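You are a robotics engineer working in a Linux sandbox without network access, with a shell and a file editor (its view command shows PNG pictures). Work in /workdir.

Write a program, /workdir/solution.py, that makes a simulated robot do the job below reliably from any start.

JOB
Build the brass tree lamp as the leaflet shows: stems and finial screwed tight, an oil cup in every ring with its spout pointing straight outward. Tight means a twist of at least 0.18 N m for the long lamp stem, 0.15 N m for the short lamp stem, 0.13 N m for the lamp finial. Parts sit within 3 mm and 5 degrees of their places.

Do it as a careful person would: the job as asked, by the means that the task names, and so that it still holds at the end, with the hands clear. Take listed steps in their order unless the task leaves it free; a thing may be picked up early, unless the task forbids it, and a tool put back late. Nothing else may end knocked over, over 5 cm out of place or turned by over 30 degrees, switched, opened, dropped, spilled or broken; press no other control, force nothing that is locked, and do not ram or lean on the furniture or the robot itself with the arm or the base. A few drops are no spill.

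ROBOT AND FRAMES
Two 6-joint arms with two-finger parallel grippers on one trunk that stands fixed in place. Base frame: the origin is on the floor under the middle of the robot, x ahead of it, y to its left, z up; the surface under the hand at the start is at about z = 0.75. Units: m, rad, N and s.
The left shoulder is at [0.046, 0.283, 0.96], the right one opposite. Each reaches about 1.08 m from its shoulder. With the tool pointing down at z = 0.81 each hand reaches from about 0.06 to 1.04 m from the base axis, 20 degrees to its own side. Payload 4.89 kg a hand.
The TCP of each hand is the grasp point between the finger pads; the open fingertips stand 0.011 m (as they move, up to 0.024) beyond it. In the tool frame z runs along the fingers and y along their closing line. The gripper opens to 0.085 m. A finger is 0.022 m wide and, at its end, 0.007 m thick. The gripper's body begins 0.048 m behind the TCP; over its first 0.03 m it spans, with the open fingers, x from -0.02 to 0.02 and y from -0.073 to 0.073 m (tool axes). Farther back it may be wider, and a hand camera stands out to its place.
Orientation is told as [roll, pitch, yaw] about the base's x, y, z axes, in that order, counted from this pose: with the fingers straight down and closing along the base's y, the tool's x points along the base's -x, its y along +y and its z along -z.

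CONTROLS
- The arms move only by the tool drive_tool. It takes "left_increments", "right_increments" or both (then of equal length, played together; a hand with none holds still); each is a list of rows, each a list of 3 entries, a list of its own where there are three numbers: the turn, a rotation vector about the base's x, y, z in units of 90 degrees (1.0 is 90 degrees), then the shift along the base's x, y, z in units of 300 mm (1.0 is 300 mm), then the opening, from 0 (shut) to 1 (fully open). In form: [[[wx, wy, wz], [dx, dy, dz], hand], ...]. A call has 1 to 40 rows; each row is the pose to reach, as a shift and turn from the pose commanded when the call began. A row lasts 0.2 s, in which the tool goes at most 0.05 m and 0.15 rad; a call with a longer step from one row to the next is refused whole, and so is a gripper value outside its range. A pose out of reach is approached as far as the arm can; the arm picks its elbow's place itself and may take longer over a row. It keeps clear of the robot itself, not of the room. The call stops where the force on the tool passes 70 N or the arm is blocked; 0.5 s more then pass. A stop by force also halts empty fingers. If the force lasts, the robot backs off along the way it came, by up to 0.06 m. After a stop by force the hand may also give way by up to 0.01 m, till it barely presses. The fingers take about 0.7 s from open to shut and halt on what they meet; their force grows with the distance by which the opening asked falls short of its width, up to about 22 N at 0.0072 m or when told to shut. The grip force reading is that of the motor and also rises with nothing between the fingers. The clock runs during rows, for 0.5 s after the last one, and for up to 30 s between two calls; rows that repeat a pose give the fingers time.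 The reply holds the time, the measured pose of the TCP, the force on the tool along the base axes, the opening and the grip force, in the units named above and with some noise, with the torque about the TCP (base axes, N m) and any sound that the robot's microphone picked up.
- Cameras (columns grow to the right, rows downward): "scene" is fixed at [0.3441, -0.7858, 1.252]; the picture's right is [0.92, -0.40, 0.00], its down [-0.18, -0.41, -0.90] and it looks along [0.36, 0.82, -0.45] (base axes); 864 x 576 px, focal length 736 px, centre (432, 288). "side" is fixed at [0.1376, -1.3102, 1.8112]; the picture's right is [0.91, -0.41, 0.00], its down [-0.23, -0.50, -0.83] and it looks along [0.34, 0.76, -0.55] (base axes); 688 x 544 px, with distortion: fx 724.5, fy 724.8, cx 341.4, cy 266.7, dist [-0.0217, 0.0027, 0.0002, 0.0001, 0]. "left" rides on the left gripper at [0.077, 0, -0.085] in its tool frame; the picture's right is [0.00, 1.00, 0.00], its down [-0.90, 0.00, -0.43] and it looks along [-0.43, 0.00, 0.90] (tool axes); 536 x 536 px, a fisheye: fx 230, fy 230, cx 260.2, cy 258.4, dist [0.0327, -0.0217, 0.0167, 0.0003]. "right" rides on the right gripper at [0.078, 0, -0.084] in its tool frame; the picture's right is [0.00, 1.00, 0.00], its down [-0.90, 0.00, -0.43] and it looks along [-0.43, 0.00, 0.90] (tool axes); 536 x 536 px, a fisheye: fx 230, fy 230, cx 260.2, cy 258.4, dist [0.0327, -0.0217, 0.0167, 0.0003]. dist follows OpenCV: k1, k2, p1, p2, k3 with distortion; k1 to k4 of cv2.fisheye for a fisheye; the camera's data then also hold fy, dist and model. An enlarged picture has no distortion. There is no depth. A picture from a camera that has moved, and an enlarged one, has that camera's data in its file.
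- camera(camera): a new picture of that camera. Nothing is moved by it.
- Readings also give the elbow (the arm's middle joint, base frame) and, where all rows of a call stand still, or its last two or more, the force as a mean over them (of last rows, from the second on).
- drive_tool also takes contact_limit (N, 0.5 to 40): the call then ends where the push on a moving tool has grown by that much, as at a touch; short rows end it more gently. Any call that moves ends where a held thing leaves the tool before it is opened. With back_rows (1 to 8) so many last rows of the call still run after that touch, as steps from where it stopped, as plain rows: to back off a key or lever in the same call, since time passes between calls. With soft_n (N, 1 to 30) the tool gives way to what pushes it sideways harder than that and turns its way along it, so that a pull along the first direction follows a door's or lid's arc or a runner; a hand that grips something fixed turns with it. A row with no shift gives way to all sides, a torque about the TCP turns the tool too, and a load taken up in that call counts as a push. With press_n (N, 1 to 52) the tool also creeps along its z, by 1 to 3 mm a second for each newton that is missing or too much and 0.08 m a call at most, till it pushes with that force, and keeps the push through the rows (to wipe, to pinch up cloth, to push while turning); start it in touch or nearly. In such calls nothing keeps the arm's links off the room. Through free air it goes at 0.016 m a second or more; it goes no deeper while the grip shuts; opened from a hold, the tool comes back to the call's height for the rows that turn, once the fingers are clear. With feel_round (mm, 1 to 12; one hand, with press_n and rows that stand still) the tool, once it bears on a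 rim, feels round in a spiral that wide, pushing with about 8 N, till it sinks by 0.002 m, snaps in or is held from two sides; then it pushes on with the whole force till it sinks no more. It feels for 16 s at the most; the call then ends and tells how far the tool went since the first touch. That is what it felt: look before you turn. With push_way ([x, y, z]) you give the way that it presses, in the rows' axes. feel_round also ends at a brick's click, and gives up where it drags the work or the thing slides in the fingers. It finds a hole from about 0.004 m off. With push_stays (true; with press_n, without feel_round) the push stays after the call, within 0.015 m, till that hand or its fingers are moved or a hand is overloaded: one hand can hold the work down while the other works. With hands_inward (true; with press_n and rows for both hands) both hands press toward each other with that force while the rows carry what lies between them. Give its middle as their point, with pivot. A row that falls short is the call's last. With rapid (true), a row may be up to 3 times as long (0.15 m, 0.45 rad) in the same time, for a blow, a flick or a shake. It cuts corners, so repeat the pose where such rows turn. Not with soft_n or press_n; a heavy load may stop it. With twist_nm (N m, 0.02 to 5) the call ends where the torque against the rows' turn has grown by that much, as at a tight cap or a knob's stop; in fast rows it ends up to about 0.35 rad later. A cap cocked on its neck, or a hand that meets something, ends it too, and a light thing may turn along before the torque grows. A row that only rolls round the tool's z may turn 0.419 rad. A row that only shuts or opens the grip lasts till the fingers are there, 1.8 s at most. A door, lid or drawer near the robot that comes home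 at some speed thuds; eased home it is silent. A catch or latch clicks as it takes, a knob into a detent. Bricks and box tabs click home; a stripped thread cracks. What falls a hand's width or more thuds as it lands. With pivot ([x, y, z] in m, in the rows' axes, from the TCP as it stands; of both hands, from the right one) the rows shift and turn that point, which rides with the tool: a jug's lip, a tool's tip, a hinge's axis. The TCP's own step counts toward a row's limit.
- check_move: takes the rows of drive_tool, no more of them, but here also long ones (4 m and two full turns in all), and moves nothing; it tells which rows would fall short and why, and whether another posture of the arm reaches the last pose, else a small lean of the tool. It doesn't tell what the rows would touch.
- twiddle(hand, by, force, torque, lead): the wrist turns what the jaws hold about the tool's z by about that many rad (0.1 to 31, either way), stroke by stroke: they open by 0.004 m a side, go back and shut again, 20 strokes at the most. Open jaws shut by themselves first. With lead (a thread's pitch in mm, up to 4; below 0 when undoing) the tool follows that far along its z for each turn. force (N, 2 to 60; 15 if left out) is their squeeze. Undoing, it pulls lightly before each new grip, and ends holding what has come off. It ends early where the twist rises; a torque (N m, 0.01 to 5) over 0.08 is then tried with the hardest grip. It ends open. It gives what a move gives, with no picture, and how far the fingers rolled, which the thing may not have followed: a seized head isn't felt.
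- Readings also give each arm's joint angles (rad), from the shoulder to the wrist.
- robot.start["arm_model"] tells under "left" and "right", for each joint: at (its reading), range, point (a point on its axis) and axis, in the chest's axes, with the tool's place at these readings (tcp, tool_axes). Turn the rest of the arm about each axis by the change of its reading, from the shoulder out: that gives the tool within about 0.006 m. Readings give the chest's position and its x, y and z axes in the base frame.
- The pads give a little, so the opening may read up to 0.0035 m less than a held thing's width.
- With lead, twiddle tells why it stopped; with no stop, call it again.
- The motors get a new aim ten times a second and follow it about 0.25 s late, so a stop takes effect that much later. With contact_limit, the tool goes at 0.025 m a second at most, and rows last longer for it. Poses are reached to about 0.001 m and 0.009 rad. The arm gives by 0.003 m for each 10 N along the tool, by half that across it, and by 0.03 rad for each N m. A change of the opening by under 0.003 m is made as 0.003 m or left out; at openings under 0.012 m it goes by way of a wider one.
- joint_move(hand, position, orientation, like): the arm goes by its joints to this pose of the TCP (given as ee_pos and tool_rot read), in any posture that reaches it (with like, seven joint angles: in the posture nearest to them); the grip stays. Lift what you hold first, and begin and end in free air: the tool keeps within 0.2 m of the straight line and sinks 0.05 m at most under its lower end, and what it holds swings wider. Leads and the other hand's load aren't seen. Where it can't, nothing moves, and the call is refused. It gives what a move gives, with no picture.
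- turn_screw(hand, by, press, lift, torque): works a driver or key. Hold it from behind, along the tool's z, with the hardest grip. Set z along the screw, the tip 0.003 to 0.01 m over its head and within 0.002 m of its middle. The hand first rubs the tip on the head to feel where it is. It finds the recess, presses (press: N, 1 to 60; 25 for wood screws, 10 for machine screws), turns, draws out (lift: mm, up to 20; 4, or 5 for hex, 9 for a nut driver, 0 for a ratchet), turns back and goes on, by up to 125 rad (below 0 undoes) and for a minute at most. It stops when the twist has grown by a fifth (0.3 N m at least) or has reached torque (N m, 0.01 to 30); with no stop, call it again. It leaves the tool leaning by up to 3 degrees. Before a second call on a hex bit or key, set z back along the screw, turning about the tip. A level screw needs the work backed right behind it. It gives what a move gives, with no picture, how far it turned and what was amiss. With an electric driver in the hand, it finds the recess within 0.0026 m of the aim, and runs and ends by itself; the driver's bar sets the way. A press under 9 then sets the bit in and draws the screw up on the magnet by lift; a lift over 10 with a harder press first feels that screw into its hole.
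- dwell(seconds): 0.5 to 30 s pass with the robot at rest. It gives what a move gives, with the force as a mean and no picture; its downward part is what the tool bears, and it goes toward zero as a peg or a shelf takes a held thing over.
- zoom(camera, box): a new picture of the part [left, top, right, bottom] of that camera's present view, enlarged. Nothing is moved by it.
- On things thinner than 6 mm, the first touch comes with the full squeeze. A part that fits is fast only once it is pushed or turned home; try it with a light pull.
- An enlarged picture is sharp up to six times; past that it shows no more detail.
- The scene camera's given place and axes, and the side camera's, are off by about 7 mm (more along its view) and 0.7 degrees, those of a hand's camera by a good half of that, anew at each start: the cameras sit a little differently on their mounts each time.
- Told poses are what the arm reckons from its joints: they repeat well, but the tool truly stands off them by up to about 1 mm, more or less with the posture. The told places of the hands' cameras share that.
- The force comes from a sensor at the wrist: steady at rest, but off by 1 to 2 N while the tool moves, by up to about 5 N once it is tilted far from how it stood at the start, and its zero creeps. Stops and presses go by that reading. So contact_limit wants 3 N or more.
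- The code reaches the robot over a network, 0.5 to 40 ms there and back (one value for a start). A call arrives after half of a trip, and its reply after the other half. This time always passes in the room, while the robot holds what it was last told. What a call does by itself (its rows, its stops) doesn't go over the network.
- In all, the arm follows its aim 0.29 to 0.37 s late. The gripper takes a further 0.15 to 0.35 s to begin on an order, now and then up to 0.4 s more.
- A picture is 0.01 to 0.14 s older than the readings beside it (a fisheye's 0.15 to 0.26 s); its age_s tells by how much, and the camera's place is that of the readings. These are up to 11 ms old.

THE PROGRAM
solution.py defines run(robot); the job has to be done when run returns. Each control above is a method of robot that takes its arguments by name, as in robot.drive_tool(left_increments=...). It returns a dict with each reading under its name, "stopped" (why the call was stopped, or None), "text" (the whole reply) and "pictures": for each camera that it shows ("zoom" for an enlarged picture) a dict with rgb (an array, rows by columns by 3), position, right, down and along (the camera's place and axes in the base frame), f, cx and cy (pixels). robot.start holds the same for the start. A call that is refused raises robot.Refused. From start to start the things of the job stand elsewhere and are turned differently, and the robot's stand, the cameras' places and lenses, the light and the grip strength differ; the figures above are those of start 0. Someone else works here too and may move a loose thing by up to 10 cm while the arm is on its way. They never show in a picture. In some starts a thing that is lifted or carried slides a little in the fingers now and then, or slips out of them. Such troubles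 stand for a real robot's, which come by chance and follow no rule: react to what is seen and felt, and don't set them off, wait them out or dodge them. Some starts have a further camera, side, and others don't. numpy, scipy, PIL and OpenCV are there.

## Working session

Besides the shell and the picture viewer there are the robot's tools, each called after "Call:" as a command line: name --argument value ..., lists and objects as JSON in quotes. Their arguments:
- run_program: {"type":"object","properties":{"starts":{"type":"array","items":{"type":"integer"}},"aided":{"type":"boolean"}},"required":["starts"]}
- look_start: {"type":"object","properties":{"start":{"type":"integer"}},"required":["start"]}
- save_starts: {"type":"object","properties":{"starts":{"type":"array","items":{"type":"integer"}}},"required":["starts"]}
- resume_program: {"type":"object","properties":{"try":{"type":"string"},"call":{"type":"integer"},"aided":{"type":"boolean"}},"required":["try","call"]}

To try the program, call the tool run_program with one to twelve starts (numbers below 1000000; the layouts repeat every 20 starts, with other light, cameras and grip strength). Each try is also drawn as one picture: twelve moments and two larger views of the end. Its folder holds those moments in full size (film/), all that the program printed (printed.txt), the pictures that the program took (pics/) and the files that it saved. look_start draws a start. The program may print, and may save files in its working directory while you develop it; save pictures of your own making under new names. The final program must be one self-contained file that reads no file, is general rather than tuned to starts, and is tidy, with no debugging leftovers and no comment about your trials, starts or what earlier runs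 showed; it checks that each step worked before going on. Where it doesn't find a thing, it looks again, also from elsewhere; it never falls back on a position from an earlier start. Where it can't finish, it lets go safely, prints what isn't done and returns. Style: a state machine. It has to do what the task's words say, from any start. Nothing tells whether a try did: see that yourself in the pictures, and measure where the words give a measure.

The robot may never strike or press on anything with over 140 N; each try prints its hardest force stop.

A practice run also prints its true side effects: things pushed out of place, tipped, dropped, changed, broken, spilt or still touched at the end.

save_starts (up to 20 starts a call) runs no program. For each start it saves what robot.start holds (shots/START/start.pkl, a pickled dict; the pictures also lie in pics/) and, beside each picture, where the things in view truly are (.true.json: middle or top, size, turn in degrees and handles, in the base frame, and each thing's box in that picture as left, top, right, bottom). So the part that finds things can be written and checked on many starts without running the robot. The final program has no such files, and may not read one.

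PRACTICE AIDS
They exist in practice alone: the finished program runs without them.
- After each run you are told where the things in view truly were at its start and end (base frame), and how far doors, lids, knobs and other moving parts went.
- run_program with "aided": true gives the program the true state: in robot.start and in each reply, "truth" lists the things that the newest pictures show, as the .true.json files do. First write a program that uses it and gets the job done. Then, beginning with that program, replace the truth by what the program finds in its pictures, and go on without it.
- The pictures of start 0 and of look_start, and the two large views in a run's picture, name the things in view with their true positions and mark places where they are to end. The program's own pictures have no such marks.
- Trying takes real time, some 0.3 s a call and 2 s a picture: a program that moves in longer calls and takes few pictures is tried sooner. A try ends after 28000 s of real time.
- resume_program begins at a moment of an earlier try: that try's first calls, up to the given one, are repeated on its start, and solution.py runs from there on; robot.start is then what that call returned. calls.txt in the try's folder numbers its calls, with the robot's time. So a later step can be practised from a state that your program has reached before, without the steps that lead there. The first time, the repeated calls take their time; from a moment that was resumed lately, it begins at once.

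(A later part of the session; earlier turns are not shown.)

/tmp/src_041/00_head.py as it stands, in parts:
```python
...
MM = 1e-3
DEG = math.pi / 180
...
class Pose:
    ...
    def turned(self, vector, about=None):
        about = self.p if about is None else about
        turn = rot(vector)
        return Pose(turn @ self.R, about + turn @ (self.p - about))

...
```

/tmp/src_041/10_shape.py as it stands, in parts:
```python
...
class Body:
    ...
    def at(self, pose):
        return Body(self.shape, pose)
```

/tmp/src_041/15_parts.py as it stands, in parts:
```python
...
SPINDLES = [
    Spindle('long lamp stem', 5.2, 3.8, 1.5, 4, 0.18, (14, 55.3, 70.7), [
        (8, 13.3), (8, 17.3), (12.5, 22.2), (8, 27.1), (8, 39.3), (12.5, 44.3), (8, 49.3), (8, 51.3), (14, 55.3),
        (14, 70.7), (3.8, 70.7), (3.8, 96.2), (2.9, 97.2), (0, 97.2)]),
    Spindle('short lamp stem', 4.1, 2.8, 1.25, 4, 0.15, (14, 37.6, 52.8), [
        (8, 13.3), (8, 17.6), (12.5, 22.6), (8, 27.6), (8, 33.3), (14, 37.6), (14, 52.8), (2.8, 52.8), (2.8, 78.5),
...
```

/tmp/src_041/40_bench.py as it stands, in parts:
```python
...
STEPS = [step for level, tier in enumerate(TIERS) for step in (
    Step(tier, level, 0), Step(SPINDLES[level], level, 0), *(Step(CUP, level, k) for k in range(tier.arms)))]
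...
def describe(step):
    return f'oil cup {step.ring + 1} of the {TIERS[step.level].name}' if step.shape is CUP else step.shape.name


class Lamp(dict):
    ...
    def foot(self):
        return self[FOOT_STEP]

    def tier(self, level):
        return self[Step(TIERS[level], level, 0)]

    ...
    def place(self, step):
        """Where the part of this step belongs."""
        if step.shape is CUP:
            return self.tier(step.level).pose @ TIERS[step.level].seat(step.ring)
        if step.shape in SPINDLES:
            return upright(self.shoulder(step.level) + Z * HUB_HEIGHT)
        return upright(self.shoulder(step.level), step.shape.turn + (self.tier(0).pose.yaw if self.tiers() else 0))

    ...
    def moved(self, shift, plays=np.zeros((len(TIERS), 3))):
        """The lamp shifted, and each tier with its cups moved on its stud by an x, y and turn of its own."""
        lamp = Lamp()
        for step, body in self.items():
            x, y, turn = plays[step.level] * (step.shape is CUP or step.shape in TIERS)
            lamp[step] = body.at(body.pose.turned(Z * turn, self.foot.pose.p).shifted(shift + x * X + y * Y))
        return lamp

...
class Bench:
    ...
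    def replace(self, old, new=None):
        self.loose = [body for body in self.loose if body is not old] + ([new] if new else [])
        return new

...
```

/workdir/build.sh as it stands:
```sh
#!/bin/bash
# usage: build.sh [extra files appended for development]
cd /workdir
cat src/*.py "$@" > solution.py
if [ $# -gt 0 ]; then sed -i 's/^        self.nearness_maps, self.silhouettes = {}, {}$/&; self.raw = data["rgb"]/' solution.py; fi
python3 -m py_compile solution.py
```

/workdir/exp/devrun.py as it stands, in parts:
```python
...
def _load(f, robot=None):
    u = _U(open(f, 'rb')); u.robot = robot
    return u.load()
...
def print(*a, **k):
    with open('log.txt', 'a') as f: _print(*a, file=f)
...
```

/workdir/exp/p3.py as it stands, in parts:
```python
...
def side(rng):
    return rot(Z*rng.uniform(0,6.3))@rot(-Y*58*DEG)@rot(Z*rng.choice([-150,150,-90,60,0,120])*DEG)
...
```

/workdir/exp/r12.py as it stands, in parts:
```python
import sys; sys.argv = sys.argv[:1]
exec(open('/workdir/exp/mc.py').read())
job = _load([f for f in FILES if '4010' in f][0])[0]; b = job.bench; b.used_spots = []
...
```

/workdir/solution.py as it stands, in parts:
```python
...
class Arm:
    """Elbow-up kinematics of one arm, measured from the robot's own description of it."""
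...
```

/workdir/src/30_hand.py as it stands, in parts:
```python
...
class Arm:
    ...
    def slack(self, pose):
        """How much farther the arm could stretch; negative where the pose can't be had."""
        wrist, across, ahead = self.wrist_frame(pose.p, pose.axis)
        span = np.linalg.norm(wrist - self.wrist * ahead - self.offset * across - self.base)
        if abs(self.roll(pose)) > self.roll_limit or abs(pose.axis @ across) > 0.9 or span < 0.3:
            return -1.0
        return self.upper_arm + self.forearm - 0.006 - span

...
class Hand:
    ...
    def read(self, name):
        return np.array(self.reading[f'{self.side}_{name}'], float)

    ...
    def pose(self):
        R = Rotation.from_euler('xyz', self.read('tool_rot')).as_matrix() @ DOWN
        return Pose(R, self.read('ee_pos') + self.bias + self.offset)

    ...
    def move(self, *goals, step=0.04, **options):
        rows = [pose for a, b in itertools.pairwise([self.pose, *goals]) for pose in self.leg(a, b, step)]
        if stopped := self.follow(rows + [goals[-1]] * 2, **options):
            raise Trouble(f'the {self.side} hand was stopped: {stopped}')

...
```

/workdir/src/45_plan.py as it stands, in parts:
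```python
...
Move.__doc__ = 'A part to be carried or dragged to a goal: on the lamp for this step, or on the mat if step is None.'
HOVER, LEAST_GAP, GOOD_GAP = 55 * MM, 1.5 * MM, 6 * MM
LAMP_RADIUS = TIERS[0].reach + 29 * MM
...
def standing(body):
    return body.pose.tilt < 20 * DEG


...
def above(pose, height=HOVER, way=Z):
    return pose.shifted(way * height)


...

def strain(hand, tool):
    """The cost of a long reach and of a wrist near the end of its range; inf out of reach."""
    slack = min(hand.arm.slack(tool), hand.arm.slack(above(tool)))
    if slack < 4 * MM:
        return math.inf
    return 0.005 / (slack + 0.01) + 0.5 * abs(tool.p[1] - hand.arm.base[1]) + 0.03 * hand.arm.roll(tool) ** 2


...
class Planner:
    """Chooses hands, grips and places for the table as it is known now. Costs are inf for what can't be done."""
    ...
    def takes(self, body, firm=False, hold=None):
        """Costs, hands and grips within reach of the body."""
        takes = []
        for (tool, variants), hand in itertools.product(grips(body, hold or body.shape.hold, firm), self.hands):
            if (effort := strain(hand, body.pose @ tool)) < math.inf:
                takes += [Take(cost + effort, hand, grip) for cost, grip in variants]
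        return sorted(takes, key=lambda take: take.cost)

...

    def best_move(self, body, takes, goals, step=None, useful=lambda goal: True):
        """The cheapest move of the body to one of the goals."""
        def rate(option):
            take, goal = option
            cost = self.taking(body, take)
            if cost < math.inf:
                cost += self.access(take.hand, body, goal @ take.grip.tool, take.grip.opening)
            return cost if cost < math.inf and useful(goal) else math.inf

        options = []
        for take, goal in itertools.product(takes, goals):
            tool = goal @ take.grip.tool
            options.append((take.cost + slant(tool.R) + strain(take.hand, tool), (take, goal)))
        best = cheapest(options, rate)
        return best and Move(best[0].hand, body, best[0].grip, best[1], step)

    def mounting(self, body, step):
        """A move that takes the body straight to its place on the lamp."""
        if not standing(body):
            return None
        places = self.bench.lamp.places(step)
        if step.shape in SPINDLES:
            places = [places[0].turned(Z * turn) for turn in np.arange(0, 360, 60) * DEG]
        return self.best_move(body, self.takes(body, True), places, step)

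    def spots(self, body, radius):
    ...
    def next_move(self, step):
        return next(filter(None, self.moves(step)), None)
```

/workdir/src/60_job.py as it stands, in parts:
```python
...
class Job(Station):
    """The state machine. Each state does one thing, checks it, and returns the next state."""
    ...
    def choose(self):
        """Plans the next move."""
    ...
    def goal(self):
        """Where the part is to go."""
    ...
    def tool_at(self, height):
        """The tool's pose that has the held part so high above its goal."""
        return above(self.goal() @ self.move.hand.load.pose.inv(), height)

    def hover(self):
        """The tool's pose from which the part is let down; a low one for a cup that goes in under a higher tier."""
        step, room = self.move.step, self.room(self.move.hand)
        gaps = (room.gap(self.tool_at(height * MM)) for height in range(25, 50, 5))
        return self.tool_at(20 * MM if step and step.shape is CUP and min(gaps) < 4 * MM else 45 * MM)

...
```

```bash
cd /workdir && cat src/50_look.py; sed -n '/^\[411 /,$p' runs/047_start9170/log.txt | head -60
```

```text
# ---------------------------------------------------------------- moving about and looking

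CALIBRATION_VIEWS = [(0.34, 0, 0.05, 0), (0.25, -1.9, 0.35, 0), (0.27, -0.9, 0.95, 0.5), (0.23, 0, 0.6, 0),
                     (0.27, 0.9, 0.95, 0.5), (0.25, 1.9, 0.35, 0), (0.22, 2.7, 0.15, 0)]


class Station:
    """The two hands at the table: takes them from place to place and keeps the bench up to date."""

    def __init__(self, robot):
        self.hands = [Hand(robot, 'left'), Hand(robot, 'right')]
        self.bench = Bench()

    def room(self, hand):
        return Room(self.bench, hand.arm, hand.opening if hand.load else max(hand.opening, hand.asked), hand.load)

    def go(self, hand, goal):
        """Takes the hand to the goal; slowly, if there is only a narrow way."""
        for margin, step in ((TRAVEL_GAP, 0.04), (4 * MM, 0.015)):
            if legs := self.room(hand).route(hand.pose, goal, margin):
                return hand.move(*legs, step=step)
        raise Trouble(f'no clear way was found for the {hand.side} hand')

    def park(self, hand):
        rest = Pose(DOWN, (0.45, hand.arm.base[1] * 1.07, 1.08))
        if np.linalg.norm(hand.pose.p - rest.p) > 0.02:
            self.go(hand, rest)

    def rise(self, hand):
        hand.move(self.room(hand).retreat(hand.pose, HOVER), step=0.02)

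    def travel(self, hand, goal):
        for other in self.hands:
            if other is not hand:
                self.park(other)
        self.go(hand, goal)

    def nearest_hand(self, point):
        return min(self.hands, key=lambda hand: np.linalg.norm(point - hand.arm.base))

    def can_pose(self, hand, pose):
        return hand.arm.slack(pose) > 8 * MM and self.room(hand).gap(pose) > TRAVEL_GAP

    def look(self, hand, point, radius, poses):
        """A list with a picture of the point from the first of these poses that the hand can take, if any."""
        for pose in poses:
            if self.can_pose(hand, pose) and self.room(hand).route(hand.pose, pose):
                self.travel(hand, pose)
                return [hand.picture(point, radius)]
        return []

    def look_around(self, hand, point, radius, views):
        """Pictures of the point, each from a distance, a side counted from the robot's, a slant and a lean."""
        home = bearing(hand.arm.base - point)
        return [picture for distance, side, slant, lean in views
                for picture in self.look(hand, point, radius, [hand.eye_on(point, distance, home + side, slant, lean)])]

    def look_down(self, hand, point, distance, radius, side=0.0):
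        """A list with a picture of the point from as nearly overhead as the hand can get."""
        home, outward = bearing(hand.arm.base - point), math.copysign(2.2, hand.arm.base[1])
        poses = (hand.eye_on(point, distance, home + turn, 0).shifted(back * heading(home))
                 for back in np.arange(0, 0.3, 0.02) for turn in (side, outward))
        return self.look(hand, point, radius, poses)

    def look_aslant(self, hand, point, distance, radius, count, sides=np.linspace(-2.4, 2.4, 17)):
        """Pictures of the point from so many sides, far apart, and with nothing in the way if that can be had."""
        home, cloud = bearing(hand.arm.base - point), self.bench.cloud().data
        poses = [hand.eye_on(point, distance, home + side, 0.9, 0.45) for side in sides]
        poses = [pose for pose in poses if self.can_pose(hand, pose)]
        eyes = [pose(hand.mount.p) for pose in poses]
        clear = [pose for pose, eye in zip(poses, eyes)
                 if segment_distance(cloud, point + 0.5 * radius * unit(eye - point), eye) > 8 * MM]
        poses = clear if len(clear) > count else poses
        chosen = np.unique(np.linspace(0, len(poses) - 1, min(count, len(poses))).round().astype(int))
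        return [picture for k in chosen for picture in self.look(hand, point, radius, [poses[k]])]

    def look_closely(self, point):
        hand = self.nearest_hand(point)
        return self.look_aslant(hand, point, 0.23, 0.09, 3) + self.look_down(hand, point, 0.25, 0.09)

    def look_at_lamp(self):
        """Pictures of the whole lamp from both sides, from the front and from above."""
        foot, top = self.bench.lamp.foot.pose.p, max(body.skin[:, 2].max() for body in self.bench.lamp.values())
        point, pictures = np.array([*foot[:2], 0.3 * foot[2] + 0.7 * top]), []
        for hand in self.hands:
            pictures += self.look_aslant(hand, point, 0.3, 0.17, 2, np.sign(-hand.arm.base[1]) * np.linspace(0, 1.8, 7))
        return pictures + self.look_down(hand, point, top - point[2] + 0.19, 0.13)

    def lookouts(self, hand):
        """Points that cover the hand's half of the mat."""
        (near, right), (_, left) = self.bench.mat
        across = np.linspace((left + right) / 2, left if hand.side == 'left' else right, 12)[[2, 7, 11]]
        return [np.array([near + x, y, self.bench.level]) for x, row in ((0.11, across), (0.36, across[::-1])) for y in row]

    def plan_of(self, pictures, screens):
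        return Plan(pictures, self.bench.mat[0] - (0.25, 0.1), self.bench.mat[1] + 0.1, self.bench.level, screens)

    def review(self, pictures):
        """Corrects the loose parts that the pictures show to have shifted, and forgets those that are gone."""
        bench, plan = self.bench, self.plan_of(pictures, self.bench.fixtures())
        for body in list(bench.loose):
            views, others = plan.views_of(body), bench.others(body)
            if views and merit(views, body, others) < CONVINCING:
                seen = fit_resting(views, body, others, 6 * MM)
                if merit(views, seen, others) > CONVINCING:
                    bench.replace(body, seen)
                elif likeness(views, body, others) < 0.5:
                    bench.replace(body)

    def pick_out(self, pictures, point):
        """Adds the missing parts that these pictures of the point show, however they lie."""
        bench = self.bench
        bench.loose += self.plan_of(pictures, bench.others()).find(bench.missing(), CONVINCING)
        while bench.missing() and (body := Stray(pictures, point, bench.others(), bench.floor).find(bench.missing())):
            bench.loose.append(body)
        bench.adopt_cups()

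    def look_over(self, point):
        """Looks down on the table round the point, and closely at the brass there that isn't accounted for."""
        bench = self.bench
        pictures = self.look_down(self.nearest_hand(point), np.array([*point[:2], bench.level]), 0.33, 0.2)
        self.review(pictures)
        for _ in range(3):
            spots = [lump.middle for lump in self.plan_of(pictures, bench.others()).candidates(CUP, CUP.rests[0], 9)]
            spots = [spot for spot in spots if all(np.linalg.norm(spot - tried) > 0.04 for tried in bench.tried_spots)]
            if bench.missing() and spots:
                bench.tried_spots.append(spots[0])
                self.review(close := self.look_closely(spots[0]))
                self.pick_out(close, spots[0])

    def note_bare_places(self, pictures):
        """Notes the pegs, and where things can be put down. A standing spindle may hide a peg."""
        bench = self.bench
        plan = self.plan_of(pictures, bench.others())
        bench.specks = (find_specks(plan, bench.mat),)
        spots = plan.points[::5, ::5][within(plan.points[::5, ::5], bench.mat, 0.04)]
        for body in bench.loose:
            if body.shape in SPINDLES:
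                spots = spots[np.linalg.norm((spots - body.middle)[:, :2], axis=1) > 0.04]
        bench.bare = spots

    def check_lamp(self, pictures, held=()):
        """Fits the lamp to the pictures, seeking it farther afield if it isn't where it was. Returns whether it fits."""
        known, others = self.bench.lamp, [*held, *self.bench.loose]
        for reach in (0, 6 * MM, 0.11):
            lamp = known.sought(pictures, reach, others) if reach else known.fitted(pictures, others)
            if lamp.agreement(pictures, others) > 0.45:
                self.bench.lamp = lamp
                return True
        return False

    def check_top_tier(self):
        """Whether the top tier is turned as the leaflet shows. If not, it counts as a loose part again."""
        lamp = self.bench.lamp
        step = lamp.tiers()[-1]
        if not (good := lamp.holds(lamp[step], step, share=0.4)):
            self.bench.replace(None, lamp.pop(step))
        return good

    def seated(self, pictures, step):
        """The cup or spindle of this step as the pictures show it on the lamp, or None."""
        lamp = self.bench.lamp
        others = self.bench.others(lamp[step])
        seen = fit_seated(pictures, lamp[step].at(lamp.place(step)), others)
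        return seen if agreement(pictures, seen, others) > 0.4 else None

    def check_part(self, pictures, step):
        """Whether a cup or spindle sits in its place, after a closer look if it doesn't seem to.

        A cup that sits badly counts as a loose part again; a part that isn't there counts as missing.
        """
        bench, seen = self.bench, self.seated(pictures, step)
        if not bench.lamp.holds(seen, step):
            self.check_lamp(close := self.look_closely(bench.lamp.place(step)(12 * MM * Z)))
            seen = self.seated(close + pictures, step)
        bench.lamp[step], good = seen, bench.lamp.holds(seen, step)
        if not seen or (not good and step.shape is CUP):
            bench.replace(None, bench.lamp.pop(step))
        return good

    def look_over_lamp(self):
        """Checks the lamp and every cup on it, and looks on and under it for what is missing."""
        bench, pictures = self.bench, self.look_at_lamp()
        self.check_lamp(pictures)
        self.review(pictures)
        self.pick_out(pictures, bench.lamp.stud_top(0))
        for step in [step for step in bench.lamp if step.shape is CUP]:
            if not self.check_part(pictures, step):
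                self.pick_out(pictures, bench.lamp.stud_top(0))
[411 t=1321 cpu=190] choose
[411 t=1321 cpu=192] approach r lamp finial [ 0.898 -0.249  0.795] -> [ 0.716 -0.182  0.759] tilt 0->0 lean 0 w 26
    close: shift [ 1.15 -0.87  0.  ] turn -0.0 agr 0.77 like 0.93
[414 t=1335 cpu=192] grasp
      felt False off goal [-0.48 -0.09 -0.59]
[416 t=1341 cpu=192] lift
[417 t=1344 cpu=192] carry
[418 t=1347 cpu=192] aim
    held: shift [-0.43  0.1   0.47] turn [-0.3  0.3  0. ] agr 0.71->0.81 like 0.94
[419 t=1347 cpu=192] lower
    #423 r 8 rows {'contact_limit': 4.0} -> stopped in row 8 (right hand): touch F[-0.7 -0.6  0.5] T[ 0.05 -0.11  0.01] op 26.0
      felt True off goal [-0.03  0.62  1.82]
[423 t=1354 cpu=192] release
[425 t=1358 cpu=193] choose
[425 t=1358 cpu=193] approach l lamp finial [ 0.716 -0.182  0.795] -> lamp finial tilt 0->0 lean 0 w 26
    close: shift [-0.98 10.19  0.  ] turn 0.1 agr 0.74 like 0.94
[428 t=1370 cpu=194] choose
[428 t=1370 cpu=194] approach l lamp finial [ 0.715 -0.172  0.795] -> lamp finial tilt 0->0 lean 0 w 26
    close: shift [-0.15  0.28  0.  ] turn -0.2 agr 0.78 like 0.94
[430 t=1372 cpu=194] grasp
      felt False off goal [ 0.14  0.14 -0.43]
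[432 t=1378 cpu=194] lift
[433 t=1381 cpu=194] carry
[434 t=1387 cpu=196] aim
    held: shift [ 0.02  0.05 -0.33] turn [-0.1 -0.1 -0.1] agr 0.68->0.72 like 0.74
    lamp: shift [ 0.02  0.17 -0.25] yaws [-2.6 42.3 -2.9] agr [0.81 0.66 0.6  0.64 0.83 0.73]
[435 t=1387 cpu=197] lower
    #439 l 17 rows {'contact_limit': 4.0} -> stopped in row 11 (left hand): touch F[-1.4  0.3 -1.2] T[ 0.03 -0.14  0.01] op 26.0
      felt True off goal [-0.12 -0.96  7.12]
[439 t=1396 cpu=197] screw
    #440 twiddle {'hand': 'left', 'by': 31, 'force': 10, 'lead': 1.0, 'torque': 0.08} -> None | fingers rolled: 18.151 strokes: 7
    #445 twiddle {'hand': 'left', 'by': 17.448111843077516, 'force': 10, 'lead': 1.0, 'torque': 0.08} -> None | fingers rolled: 15.708 strokes: 6
    #450 twiddle {'hand': 'left', 'by': 1.740111843077516, 'force': 10, 'lead': 1.0, 'torque': 0.08} -> None | fingers rolled: 1.745 strokes: 2
[454 t=1555 cpu=198] seat
    #462 l 20 rows {'twist_nm': 0.06} -> stopped in row 3 (left hand): the torque grew by the amount asked F[-1.5 -0.1  1.1] T[-0.02 -0.12 -0.06] op 25.2
[462 t=1579 cpu=198] tighten
    #467 twiddle {'hand': 'left', 'by': 0.3, 'force': 60, 'lead': 1.0, 'torque': 0.2015} -> the twist at the wrist rose to the torque asked for | fingers rolled: 0.017 strokes: 2 stopped: the twist at the wrist rose to the torque asked for
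[467 t=1600 cpu=198] release
[469 t=1604 cpu=198] check
    lamp: shift [ 0.02 -0.08 -0.37] yaws [-2.5 42.6 -3.4] agr [0.79 0.6  0.69 0.66 0.62 0.74 0.61]
    seated lamp finial off [-0.03 -0.25 -0.26] tilt 0.2 turn 0.0 agr 0.64
[474 t=1613 cpu=202] choose
[474 t=1613 cpu=202] approach r oil cup [ 0.748 -0.334  0.772] -> oil cup 1 of the small lamp tier tilt 0->0 lean 15 w 41
    close: shift [ 0.18 -0.04  0.  ] turn -0.3 agr 0.81 like 0.93
[477 t=1627 cpu=203] grasp
      felt False off goal [ 0.25 -0.06  0.14]
[479 t=1634 cpu=203] lift
[480 t=1636 cpu=203] carry
[481 t=1642 cpu=203] aim
    held: shift [-0.62  0.11 -0.11] turn [-0.2  0.  -0.3] agr 0.39->0.75 like 0.00
    lamp: shift [ 0.21 -0.96  0.31] yaws [-2.4 42.6 -3.3] agr [0.28 0.75 0.   0.71 0.84 0.62 0.57]
[482 t=1642 cpu=205] lower
      felt False off goal [ 0.35 -0.07  0.8 ]
[486 t=1652 cpu=205] release
[488 t=1657 cpu=205] check
    lamp: shift [0.   0.05 0.19] yaws [-2.6 42.5 -3.3] agr [0.05 0.38 0.   0.63 0.82 0.64 0.57]
    seated oil cup off [-0.28  0.01 -0.33] tilt 0.1 turn -0.2 agr 0.93
[489 t=1657 cpu=207] choose
[489 t=1657 cpu=207] approach r oil cup [ 0.822 -0.334  0.772] -> oil cup 2 of the small lamp tier tilt 0->0 lean 15 w 41
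    close: shift [-0.4   0.43  0.  ] turn -0.7 agr 0.68 like 0.97
```

```bash
cd /workdir && cat exp/off.py | head -30; cat > exp/r13.py <<'E'
import sys; args = sys.argv[1:]; sys.argv = sys.argv[:1]
exec(open('/workdir/exp/mc.py').read())
f = sorted(glob.glob('/workdir/runs/047_start9170/snap/*choose.pkl'))[0]
for xy in eval(args[0]):
    job = _load(f)[0]; b = job.bench; b.used_spots = []
    b.lamp = b.lamp.moved(np.array([*xy, 0]) - b.lamp.foot.pose.p * [1, 1, 0])
    out = []; t = time.process_time()
    for step in STEPS:
        for n in range(6):
            m = Planner(b, job.hands).next_move(step)
            if not m: break
            if m.step:
                tool = m.goal @ m.grip.tool
                out.append(f'{m.hand.side[0]}{step.shape.name.split()[-1]}{n or ""}:' + '/'.join('%.0f' % (m.hand.arm.slack(above(tool, h * MM)) / MM) for h in (0, 30, 55)))
                b.replace(m.body); b.lamp[step] = m.body.at(m.goal); b.used_spots = []; break
            b.replace(m.body, m.body.at(m.goal)); b.used_spots.append(m.goal.p)
        if step not in b.lamp:
            out.append('DEAD ' + describe(step))
            part = next(x for x in b.loose if x.shape is step.shape); b.replace(part); b.lamp[step] = part.at(b.lamp.place(step))
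    print(xy, ' '.join(out), '%.0fs' % (time.process_time() - t), flush=True)
E
timeout 200 python exp/r13.py "[(0.77,0.05),(0.77,0.0)]"
```

```text
exec(open('/workdir/exp/dev.py').read())
_src=open('/workdir/src/20_fit.py').read()
exec(_src.replace("self.nearness_maps, self.silhouettes = {}, {}","self.nearness_maps, self.silhouettes = {}, {}; self.raw = data['rgb']"))
exec(open('/workdir/exp/devrun.py').read());print=_print
def snaps(run): return sorted(glob.glob(f'/workdir/runs/{run}*/snap/*'))
def snap(run,key): return _load([f for f in snaps(run) if key in f.split('/')[-1]][0])
(0.77, 0.05) ltier:106/99/93 lstem2:90/81/72 lcup:26/19/13 rcup:44/38/33 lcup:176/168/160 rcup:125/118/110 rcup:131/123/116 rcup:55/48/41 ltier:83/73/64 lstem2:67/56/45 rcup:41/32/24 rcup:41/31/22 rcup:91/81/71 rcup:72/63/55 ltier:58/46/35 lfinial1:42/28/16 rcup:33/22/12 rcup:34/22/12 rcup:45/33/21 59s
(0.77, 0.0) ltier3:82/75/69 rstem1:67/58/49 rcup:30/24/19 rcup:41/35/29 rcup:75/68/61 lcup:154/146/139 rcup:155/147/140 rcup:76/69/63 ltier:60/50/41 lstem2:44/33/23 rcup:62/53/45 rcup:70/60/50 rcup:250/241/232 rcup:39/29/20 ltier:36/23/13 DEAD lamp finial rcup:59/47/37 rcup:30/18/7 rcup:69/56/44 75s
```

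```bash
cd /workdir && ls -la --time-style=full-iso runs/047_start9170 | head -12; ls -la --time-style=full-iso runs/047_start9170/snap | sed -n '4p;60p;120p;200p;$p'; cp -r src /tmp/src_047
python - <<'E'
import re
p='/workdir/src/45_plan.py'; s=open(p).read()
s=s.replace("HOVER, LEAST_GAP, GOOD_GAP = 55 * MM, 1.5 * MM, 6 * MM","HOVER, LOW_HOVER, LEAST_GAP, GOOD_GAP = 55 * MM, 25 * MM, 1.5 * MM, 6 * MM")
s=s.replace('''def strain(hand, tool):
    """The cost of a long reach and of a wrist near the end of its range; inf out of reach."""
    slack = min(hand.arm.slack(tool), hand.arm.slack(above(tool)))''','''def strain(hand, tool, hover=HOVER):
    """The cost of a long reach and of a wrist near the end of its range; inf out of reach."""
    slack = min(hand.arm.slack(tool), hand.arm.slack(above(tool, hover)))''')
s=s.replace('''    def best_move(self, body, takes, goals, step=None, useful=lambda goal: True):''','''    def best_move(self, body, takes, goals, step=None, useful=lambda goal: True, hover=HOVER):''')
s=s.replace('''strain(take.hand, tool), (take, goal)))''','''strain(take.hand, tool, hover), (take, goal)))''')
s=s.replace('''        """A move that takes the body straight to its place on the lamp."""
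        if not standing(body):
            return None
        places = self.bench.lamp.places(step)
        if step.shape in SPINDLES:
            places = [places[0].turned(Z * turn) for turn in np.arange(0, 360, 60) * DEG]
        return self.best_move(body, self.takes(body, True), places, step)
''','''        """A move that takes the body straight to its place on the lamp. A spindle comes in low where no hand reaches higher."""
        if not standing(body) or not (takes := self.takes(body, True)):
            return None
        places, hover = self.bench.lamp.places(step), HOVER
        if step.shape in SPINDLES:
            places = [places[0].turned(Z * turn) for turn in np.arange(0, 360, 60) * DEG]
            if min(strain(hand, place @ takes[0].grip.tool) for hand in self.hands for place in places) == math.inf:
                hover = LOW_HOVER
        return self.best_move(body, takes, places, step, hover=hover)
''')
open(p,'w').write(s)
p='/workdir/src/60_job.py'; s=open(p).read()
s=s.replace('''        """The tool's pose from which the part is let down; a low one for a cup that goes in under a higher tier."""
        step, room = self.move.step, self.room(self.move.hand)
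''','''        """The tool's pose from which the part is let down; a low one at the end of the reach, and for a cup under a higher tier."""
        step, room = self.move.step, self.room(self.move.hand)
        if room.arm.slack(self.tool_at(45 * MM)) < 2 * MM:
            return self.tool_at(LOW_HOVER)
''')
open(p,'w').write(s)
E
diff -r /tmp/src_047 src; cat exp/dev.py | head; ./build.sh exp/devrun.py; timeout 200 python exp/r13.py "[(0.77,0.0)]"
```

```text
total 1900
drwxr-xr-x   5 agent agent    4096 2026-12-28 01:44:13.737358858 +0000 .
drwxr-xr-x 143 agent agent    4096 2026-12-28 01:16:11.665297379 +0000 ..
-rw-r--r--   1 agent agent   11560 1970-01-01 00:00:00.000000000 +0000 calls.txt
drwxr-xr-x   2 agent agent    4096 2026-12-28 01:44:13.689358856 +0000 film
-rw-r--r--   1 agent agent 1744369 1970-01-01 00:00:00.000000000 +0000 film.png
-rw-r--r--   1 agent agent   24509 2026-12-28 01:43:30.678850345 +0000 log.txt
drwxr-xr-x   2 agent agent   12288 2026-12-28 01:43:32.991411137 +0000 pics
-rw-r--r--   1 agent agent       0 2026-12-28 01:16:11.964871239 +0000 printed.txt
drwxr-xr-x   2 agent agent   12288 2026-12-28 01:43:30.678850345 +0000 snap
-rw-r--r--   1 agent agent  122063 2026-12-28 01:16:11.673127337 +0000 solution.py
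-rw-r--r-- 1 agent agent  1725049 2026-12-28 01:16:24.419138207 +0000 0000_look_round.pics
-rw-r--r-- 1 agent agent   103327 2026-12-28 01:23:06.341899291 +0000 0150_choose.pkl
-rw-r--r-- 1 agent agent   103641 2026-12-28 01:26:10.345401553 +0000 0225_aim.pkl
-rw-r--r-- 1 agent agent   103621 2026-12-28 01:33:21.441335017 +0000 0354_approach.pkl
-rw-r--r-- 1 agent agent   104021 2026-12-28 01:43:30.681357284 +0000 end.pkl
diff -r /tmp/src_047/45_plan.py src/45_plan.py
10c10
< HOVER, LEAST_GAP, GOOD_GAP = 55 * MM, 1.5 * MM, 6 * MM
---
> HOVER, LOW_HOVER, LEAST_GAP, GOOD_GAP = 55 * MM, 25 * MM, 1.5 * MM, 6 * MM
77c77
< def strain(hand, tool):
---
> def strain(hand, tool, hover=HOVER):
79c79
<     slack = min(hand.arm.slack(tool), hand.arm.slack(above(tool)))
---
>     slack = min(hand.arm.slack(tool), hand.arm.slack(above(tool, hover)))
134c134
<     def best_move(self, body, takes, goals, step=None, useful=lambda goal: True):
---
>     def best_move(self, body, takes, goals, step=None, useful=lambda goal: True, hover=HOVER):
146c146
<             options.append((take.cost + slant(tool.R) + strain(take.hand, tool), (take, goal)))
---
>             options.append((take.cost + slant(tool.R) + strain(take.hand, tool, hover), (take, goal)))
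151,152c151,152
<         """A move that takes the body straight to its place on the lamp."""
<         if not standing(body):
---
>         """A move that takes the body straight to its place on the lamp. A spindle comes in low where no hand reaches higher."""
>         if not standing(body) or not (takes := self.takes(body, True)):
154c154
<         places = self.bench.lamp.places(step)
---
>         places, hover = self.bench.lamp.places(step), HOVER
157c157,159
<         return self.best_move(body, self.takes(body, True), places, step)
---
>             if min(strain(hand, place @ takes[0].grip.tool) for hand in self.hands for place in places) == math.inf:
>                 hover = LOW_HOVER
>         return self.best_move(body, takes, places, step, hover=hover)
diff -r /tmp/src_047/60_job.py src/60_job.py
162c162
<         """The tool's pose from which the part is let down; a low one for a cup that goes in under a higher tier."""
---
>         """The tool's pose from which the part is let down; a low one at the end of the reach, and for a cup under a higher tier."""
163a164,165
>         if room.arm.slack(self.tool_at(45 * MM)) < 2 * MM:
>             return self.tool_at(LOW_HOVER)
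import glob,pickle,sys,time
sys.path.insert(0,'/workdir/exp')
import rect
for _f in sorted(glob.glob('/workdir/src/*.py')):
    exec(compile(open(_f).read(),_f,'exec'))
NOM=Pose(np.array([[0,1,0],[-0.90286,0,-0.42993],[-0.42993,0,0.90286]]).T,[0.0769,0,-0.0843])
def oldpic(e,mount=NOM,ee=False):
    p=e['pic'];C=Rotation.from_matrix(np.stack([p['right'],p['down'],p['along']],1)).as_matrix()
    tool=Pose(C,p['position'])@NOM.inv()
    if ee: tool=Pose(tool.R,e['p'])
(0.77, 0.0) ltier3:82/75/69 rstem1:67/58/49 rcup:30/24/19 rcup:41/35/29 rcup:75/68/61 lcup:154/146/139 rcup:155/147/140 rcup:76/69/63 ltier:60/50/41 lstem2:44/33/23 rcup:62/53/45 rcup:70/60/50 rcup:250/241/232 rcup:39/29/20 ltier:36/23/13 rfinial:19/6/-6 rcup:59/47/37 rcup:30/18/7 rcup:69/56/44 70s
```

```bash
cd /workdir && for d in runs/045_* runs/044_* runs/046_* runs/047_*; do echo $d $(stat -c %y $d/solution.py | cut -c12-19) $(stat -c %y $d/film | cut -c12-19) $(ls $d/pics | wc -l); done; uptime; ps aux --sort=-%cpu | head -5; grep -E '^\[' runs/047_start9170/log.txt | tail -1; for f in $(ls runs/047_start9170/snap/*.pkl | awk 'NR%14==1'); do echo $(basename $f) $(stat -c %y $f | cut -c12-19); done
```

```text
runs/045_start9000 00:25:30 01:04:08 256
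runs/045_start9021 00:24:56 01:02:02 210
runs/045_start9043 00:24:22 00:58:06 200
runs/045_start9064 00:25:30 01:04:01 240
runs/045_start9085 00:24:21 01:02:09 222
runs/045_start9106 00:25:28 01:03:17 224
runs/045_start9127 00:24:55 01:02:46 252
runs/045_start9148 00:24:21 00:59:21 210
runs/045_start9170 00:24:55 01:02:22 220
runs/045_start9191 00:24:56 01:02:10 222
runs/045_start9217 00:25:29 01:06:49 292
runs/045_start9242 00:24:22 00:57:51 206
runs/044_start8027 00:21:27 00:22:35 12
runs/046_* 0
runs/047_start9170 01:16:11 01:44:13 256
 01:49:23 up 21:15,  0 users,  load average: 0.71, 0.56, 0.48
USER       PID %CPU %MEM    VSZ   RSS TTY      STAT START   TIME COMMAND
root         1  0.4  0.3  66620 14844 ?        S<Ll Dec27   6:21 /process_api --firecracker-init --addr 0.0.0.0:2024 --max-ws-buffer-size 32768 --block-local-connections --log-vsock-port 5002 --control-vsock-port 5001 --listen-vsock-port 2024 --tcp-readiness-only --auth-required
root      9203  0.4  0.0      0     0 ?        I    Dec27   2:36 [kdamond.0]
root        51  0.2  0.0      0     0 ?        S    Dec27   2:54 [kswapd0]
[529 t=1776 cpu=276] finish
0000_look_round.pkl 01:16:12
0074_lift.pkl 01:19:34
0104_release.pkl 01:20:33
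0150_choose.pkl 01:23:06
0172_lower.pkl 01:24:05
0197_choose.pkl 01:24:59
0221_grasp.pkl 01:26:01
0244_release.pkl 01:26:49
0267_lift.pkl 01:28:28
0296_release.pkl 01:29:38
0339_choose.pkl 01:32:43
0361_lower.pkl 01:33:44
0384_grasp.pkl 01:34:32
0408_release.pkl 01:35:27
0430_grasp.pkl 01:36:12
0480_carry.pkl 01:40:25
0501_approach.pkl 01:41:28stat: cannot statx 'runs/046_*/solution.py': No such file or directory
stat: cannot statx 'runs/046_*/film': No such file or directory
ls: cannot access 'runs/046_*/pics': No such file or directory
```

```bash
cd /workdir && ls runs/047_start9170/snap | grep -E '^042' ; echo /workdir/runs/047_start9170/snap/0425_choose.pkl > exp/resume.txt; cat > exp/hook.py <<'E'
_slack = Arm.slack
Arm.slack = lambda self, pose: _slack(self, pose) - 22 * MM
_choose = job.choose
def choose():
    if STEPS[15] in job.bench.lamp: return job.finish
    return _choose()
job.choose = choose
E
./build.sh exp/devrun.py; python -m py_compile solution.py; sed -n 420,428p runs/047_start9170/calls.txt
```

```text
0423_release.pkl
0425_approach.pics
0425_approach.pkl
0425_choose.pkl
0428_approach.pics
0428_approach.pkl
0428_choose.pkl
420 1349.6 s drive_tool
421 1350.8 s drive_tool
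422 1352.0 s drive_tool
423 1354.2 s drive_tool
424 1356.0 s drive_tool
425 1358.4 s drive_tool
426 1362.9 s drive_tool
427 1370.2 s drive_tool
428 1370.2 s zoom
```

Call:
resume_program --try "047_start9170" --call 425

```text
start 9170: the program crashed; ended at 1358 s after 0 calls; force stops 0; side effects: none; picture: runs/048_start9170/film.png
truly, at the start (base frame, m): lamp foot middle [0.77, 0.05, 0.81], turned -90.0 degrees; oil cup middle [0.675, -0.109, 0.772], turned -90.0 degrees; oil cup middle [0.675, -0.184, 0.772], turned -90.0 degrees; oil cup middle [0.675, -0.259, 0.772], turned -90.0 degrees; large lamp tier middle [0.75, 0.355, 0.767], turned 0.0 degrees; oil cup middle [0.749, -0.109, 0.772], turned -90.0 degrees; oil cup middle [0.749, -0.184, 0.772], turned -90.0 degrees; medium lamp tier middle [0.91, 0.215, 0.767], turned -70.0 degrees; oil cup middle [0.675, -0.334, 0.772], turned -90.0 degrees; oil cup middle [0.749, -0.259, 0.772], turned -90.0 degrees; oil cup middle [0.749, -0.334, 0.772], turned -90.0 degrees; oil cup middle [0.823, -0.109, 0.772], turned -90.0 degrees; small lamp tier middle [0.941, 0.398, 0.767], turned -75.0 degrees; oil cup middle [0.823, -0.184, 0.772], turned -90.0 degrees; oil cup middle [0.823, -0.259, 0.772], turned -90.0 degrees; oil cup middle [0.823, -0.334, 0.772], turned -90.0 degrees
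truly, at the end (base frame, m): lamp foot middle [0.768, 0.053, 0.81], turned -92.0 degrees; oil cup middle [0.725, 0.135, 0.85], turned 117.0 degrees; oil cup middle [0.809, -0.029, 0.85], turned -63.0 degrees; oil cup middle [0.717, 0.008, 0.936], turned -138.0 degrees; large lamp tier middle [0.768, 0.053, 0.842], turned -33.0 degrees; oil cup middle [0.861, 0.049, 0.85], turned -4.0 degrees; oil cup middle [0.675, 0.058, 0.85], turned 177.0 degrees; medium lamp tier middle [0.768, 0.053, 0.928], turned -93.0 degrees; oil cup middle [0.675, -0.334, 0.772], turned -90.0 degrees; oil cup middle [0.818, 0.099, 0.936], turned 42.0 degrees; oil cup middle [0.749, -0.334, 0.772], turned -90.0 degrees; oil cup middle [0.819, 0.13, 0.85], turned 57.0 degrees; small lamp tier middle [0.78, 0.052, 0.996], turned -93.0 degrees; oil cup middle [0.718, -0.024, 0.85], turned -123.0 degrees; oil cup middle [0.721, 0.104, 0.936], turned 132.0 degrees; oil cup middle [0.823, -0.334, 0.772], turned -90.0 degrees
Traceback (most recent call last):
  File "solution.py", line 2394, in run
    _run(robot)
    ~~~~^^^^^^^
  File "solution.py", line 2352, in run
    job.run(getattr(job, name))
    ~~~~~~~^^^^^^^^^^^^^^^^^^^^
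  File "solution.py", line 1871, in run
    state = state()
  File "<string>", line 6, in choose
  File "solution.py", line 2301, in state
    _dump((self, name, spy.n), f'snap/{spy.n:04d}_{name}.pkl')
    ~~~~~^^^^^^^^^^^^^^^^^^^^^^^^^^^^^^^^^^^^^^^^^^^^^^^^^^^^^
  File "solution.py", line 2260, in _dump
    with open(f, 'wb') as h: _P(h).dump(o)
                             ~~~~~~~~~~^^^
_pickle.PicklingError: Can't pickle <function choose at 0x7fce99030180>: import of module '<run_path>' failed
```

```bash
cd /workdir && cat > exp/hook.py <<'E'
_slack = Arm.slack
Arm.slack = lambda self, pose: _slack(self, pose) - 22 * MM
_choose = Job.choose
def choose(self):
    if STEPS[15] in self.bench.lamp: return self.finish
    return _choose(self)
Job.choose = choose
E
```

```text
(no output)
```

Call:
resume_program --try "047_start9170" --call 425

```text
start 9170: the program ran to its end; ended at 1692 s after 103 calls; force stops 0; side effects: none; picture: runs/049_start9170/film.png
truly, at the start (base frame, m): lamp foot middle [0.77, 0.05, 0.81], turned -90.0 degrees; oil cup middle [0.675, -0.109, 0.772], turned -90.0 degrees; oil cup middle [0.675, -0.184, 0.772], turned -90.0 degrees; oil cup middle [0.675, -0.259, 0.772], turned -90.0 degrees; large lamp tier middle [0.75, 0.355, 0.767], turned 0.0 degrees; oil cup middle [0.749, -0.109, 0.772], turned -90.0 degrees; oil cup middle [0.749, -0.184, 0.772], turned -90.0 degrees; medium lamp tier middle [0.91, 0.215, 0.767], turned -70.0 degrees; oil cup middle [0.675, -0.334, 0.772], turned -90.0 degrees; oil cup middle [0.749, -0.259, 0.772], turned -90.0 degrees; oil cup middle [0.749, -0.334, 0.772], turned -90.0 degrees; oil cup middle [0.823, -0.109, 0.772], turned -90.0 degrees; small lamp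 tier middle [0.941, 0.398, 0.767], turned -75.0 degrees; oil cup middle [0.823, -0.184, 0.772], turned -90.0 degrees; oil cup middle [0.823, -0.259, 0.772], turned -90.0 degrees; oil cup middle [0.823, -0.334, 0.772], turned -90.0 degrees
truly, at the end (base frame, m): lamp foot middle [0.768, 0.053, 0.81], turned -92.0 degrees; oil cup middle [0.726, 0.136, 0.85], turned 117.0 degrees; oil cup middle [0.809, -0.028, 0.85], turned -63.0 degrees; oil cup middle [0.716, 0.009, 0.936], turned -138.0 degrees; large lamp tier middle [0.768, 0.054, 0.842], turned -33.0 degrees; oil cup middle [0.861, 0.049, 0.85], turned -4.0 degrees; oil cup middle [0.675, 0.058, 0.85], turned 176.0 degrees; medium lamp tier middle [0.768, 0.054, 0.928], turned -93.0 degrees; oil cup middle [0.675, -0.334, 0.772], turned -90.0 degrees; oil cup middle [0.818, 0.099, 0.936], turned 42.0 degrees; oil cup middle [0.749, -0.334, 0.772], turned -90.0 degrees; oil cup middle [0.819, 0.131, 0.85], turned 57.0 degrees; small lamp tier middle [0.78, 0.052, 0.996], turned -95.0 degrees; oil cup middle [0.718, -0.024, 0.85], turned -124.0 degrees; oil cup middle [0.722, 0.105, 0.936], turned 131.0 degrees; oil cup middle [0.823, -0.334, 0.772], turned -90.0 degrees
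```

```bash
cd /workdir; cat $(ls -d runs/049*)/log.txt | cut -c1-220
```

```text
[425 t=0 cpu=1] choose
[425 t=0 cpu=4] approach r lamp finial [ 0.716 -0.182  0.795] -> [ 0.716 -0.132  0.759] tilt 0->0 lean 0 w 26
    close: shift [-0.73 10.04  0.  ] turn -0.4 agr 0.77 like 0.92
[427 t=1364 cpu=4] choose
[427 t=1364 cpu=6] approach r lamp finial [ 0.715 -0.172  0.795] -> [ 0.716 -0.132  0.759] tilt 0->0 lean 0 w 26
    close: shift [0.09 0.31 0.  ] turn 0.5 agr 0.78 like 0.92
[429 t=1368 cpu=7] grasp
      felt False off goal [ 0.32  0.14 -0.57]
[431 t=1374 cpu=7] lift
[432 t=1377 cpu=7] carry
[433 t=1379 cpu=7] aim
    held: shift [-0.22  0.02  0.26] turn [-0.1  0.2 -0.1] agr 0.79->0.78 like 0.94
[434 t=1379 cpu=7] lower
      felt False off goal [0.16 0.4  1.56]
[438 t=1386 cpu=7] release
[440 t=1391 cpu=7] choose
[440 t=1391 cpu=7] approach l lamp finial [ 0.716 -0.132  0.795] -> lamp finial tilt 0->0 lean 0 w 26
    close: shift [-0.77  1.09  0.  ] turn -0.1 agr 0.78 like 0.91
[443 t=1404 cpu=9] grasp
      felt False off goal [ 0.37 -0.11  0.28]
[445 t=1410 cpu=9] lift
[446 t=1412 cpu=9] carry
[447 t=1418 cpu=10] aim
    held: shift [-0.26  0.04 -0.41] turn [-0.   0.1 -0. ] agr 0.49->0.70 like 0.97
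    lamp: shift [ 0.01  0.35 -0.16] yaws [-2.7 42.1 -1.5] agr [0.85 0.72 0.64 0.67 0.75 0.74]
[448 t=1418 cpu=12] lower
    #452 l 18 rows {'contact_limit': 4.0} -> stopped in row 12 (left hand): touch F[-0.7 -1.6  1.7] T[-0.13 -0.05  0.03] op 25.6
      felt True off goal [-0.38 -0.89  6.82]
[452 t=1426 cpu=12] screw
    #453 twiddle {'hand': 'left', 'by': 31, 'force': 10, 'lead': 1.0, 'torque': 0.08} -> None | fingers rolled: 18.326 strokes: 7
    #458 twiddle {'hand': 'left', 'by': 17.273111843077515, 'force': 10, 'lead': 1.0, 'torque': 0.08} -> None | fingers rolled: 15.708 strokes: 6
    #463 twiddle {'hand': 'left', 'by': 1.5651118430775153, 'force': 10, 'lead': 1.0, 'torque': 0.08} -> None | fingers rolled: 1.571 strokes: 2
[467 t=1586 cpu=12] seat
    #474 l 40 rows {'twist_nm': 0.06} -> stopped in row 22 (left hand): the torque grew by the amount asked F[ 0.5 -0.4  1. ] T[-0.04 -0.08 -0.02] op 25.2
[474 t=1608 cpu=12] tighten
    #479 twiddle {'hand': 'left', 'by': 0.3, 'force': 60, 'lead': 1.0, 'torque': 0.2015} -> None | fingers rolled: 0.297 strokes: 1
      wait: Tz -0.020 op 38.4 yaw 2.831
      step: Tz 0.03 op 26.0 gf 23
      step: Tz 0.03 op 26.0 gf 23
      step: Tz 0.02 op 26.0 gf 23
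      step: Tz 0.04 op 26.0 gf 23
      step: Tz 0.00 op 26.0 gf 23
      step: Tz 0.02 op 26.0 gf 22
      step: Tz 0.04 op 26.0 gf 23
      step: Tz 0.01 op 26.0 gf 22
      step: Tz 0.04 op 26.0 gf 22
      step: Tz 0.02 op 26.0 gf 23
      step: Tz 0.03 op 26.0 gf 23
      step: Tz 0.04 op 26.0 gf 23
      step: Tz 0.01 op 26.0 gf 23
      step: Tz 0.03 op 26.0 gf 23
    #504 twiddle {'hand': 'left', 'by': 0.3, 'force': 60, 'lead': 1.0, 'torque': 0.2015} -> None | fingers rolled: 0.297 strokes: 1
      wait: Tz 0.020 op 38.8 yaw 2.833
      step: Tz 0.10 op 25.6 gf 23
      step: Tz 0.10 op 25.6 gf 23
      step: Tz 0.07 op 25.6 gf 23
      step: Tz 0.12 op 25.2 gf 22
      step: Tz 0.16 op 25.2 gf 23
      step: Tz 0.15 op 25.2 gf 23
      step: Tz 0.21 op 25.2 gf 23
[517 t=1669 cpu=12] release
[519 t=1673 cpu=12] check
    lamp: shift [-0.17  0.4  -0.24] yaws [-2.5 42.1 -4.4] agr [0.79 0.64 0.69 0.63 0.61 0.66 0.48]
    seated lamp finial off [ 0.07  0.29 -0.31] tilt 0.1 turn -0.0 agr 0.52
[524 t=1683 cpu=17] finish
Not done: the oil cup 1 of the small lamp tier is not in its place; the oil cup 2 of the small lamp tier is not in its place; the oil cup 3 of the small lamp tier is not in its place.
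```

```bash
cd /workdir && rm exp/hook.py && ./build.sh && python -m py_compile solution.py && wc -l solution.py && cp solution.py /tmp/clean_050.py && grep -nE "open\(|pickle|truth|_Spy|import " solution.py; awk 'length>132' solution.py | wc -l; ls runs | grep -E "start1[0-9]{4}$"
```

```text
2224 solution.py
6:import collections
7:import contextlib
8:import copy
9:import functools
10:import itertools
11:import math
13:import cv2
14:import numpy as np
15:from scipy.optimize import least_squares
16:from scipy.spatial import cKDTree
17:from scipy.spatial.transform import Rotation
1
```

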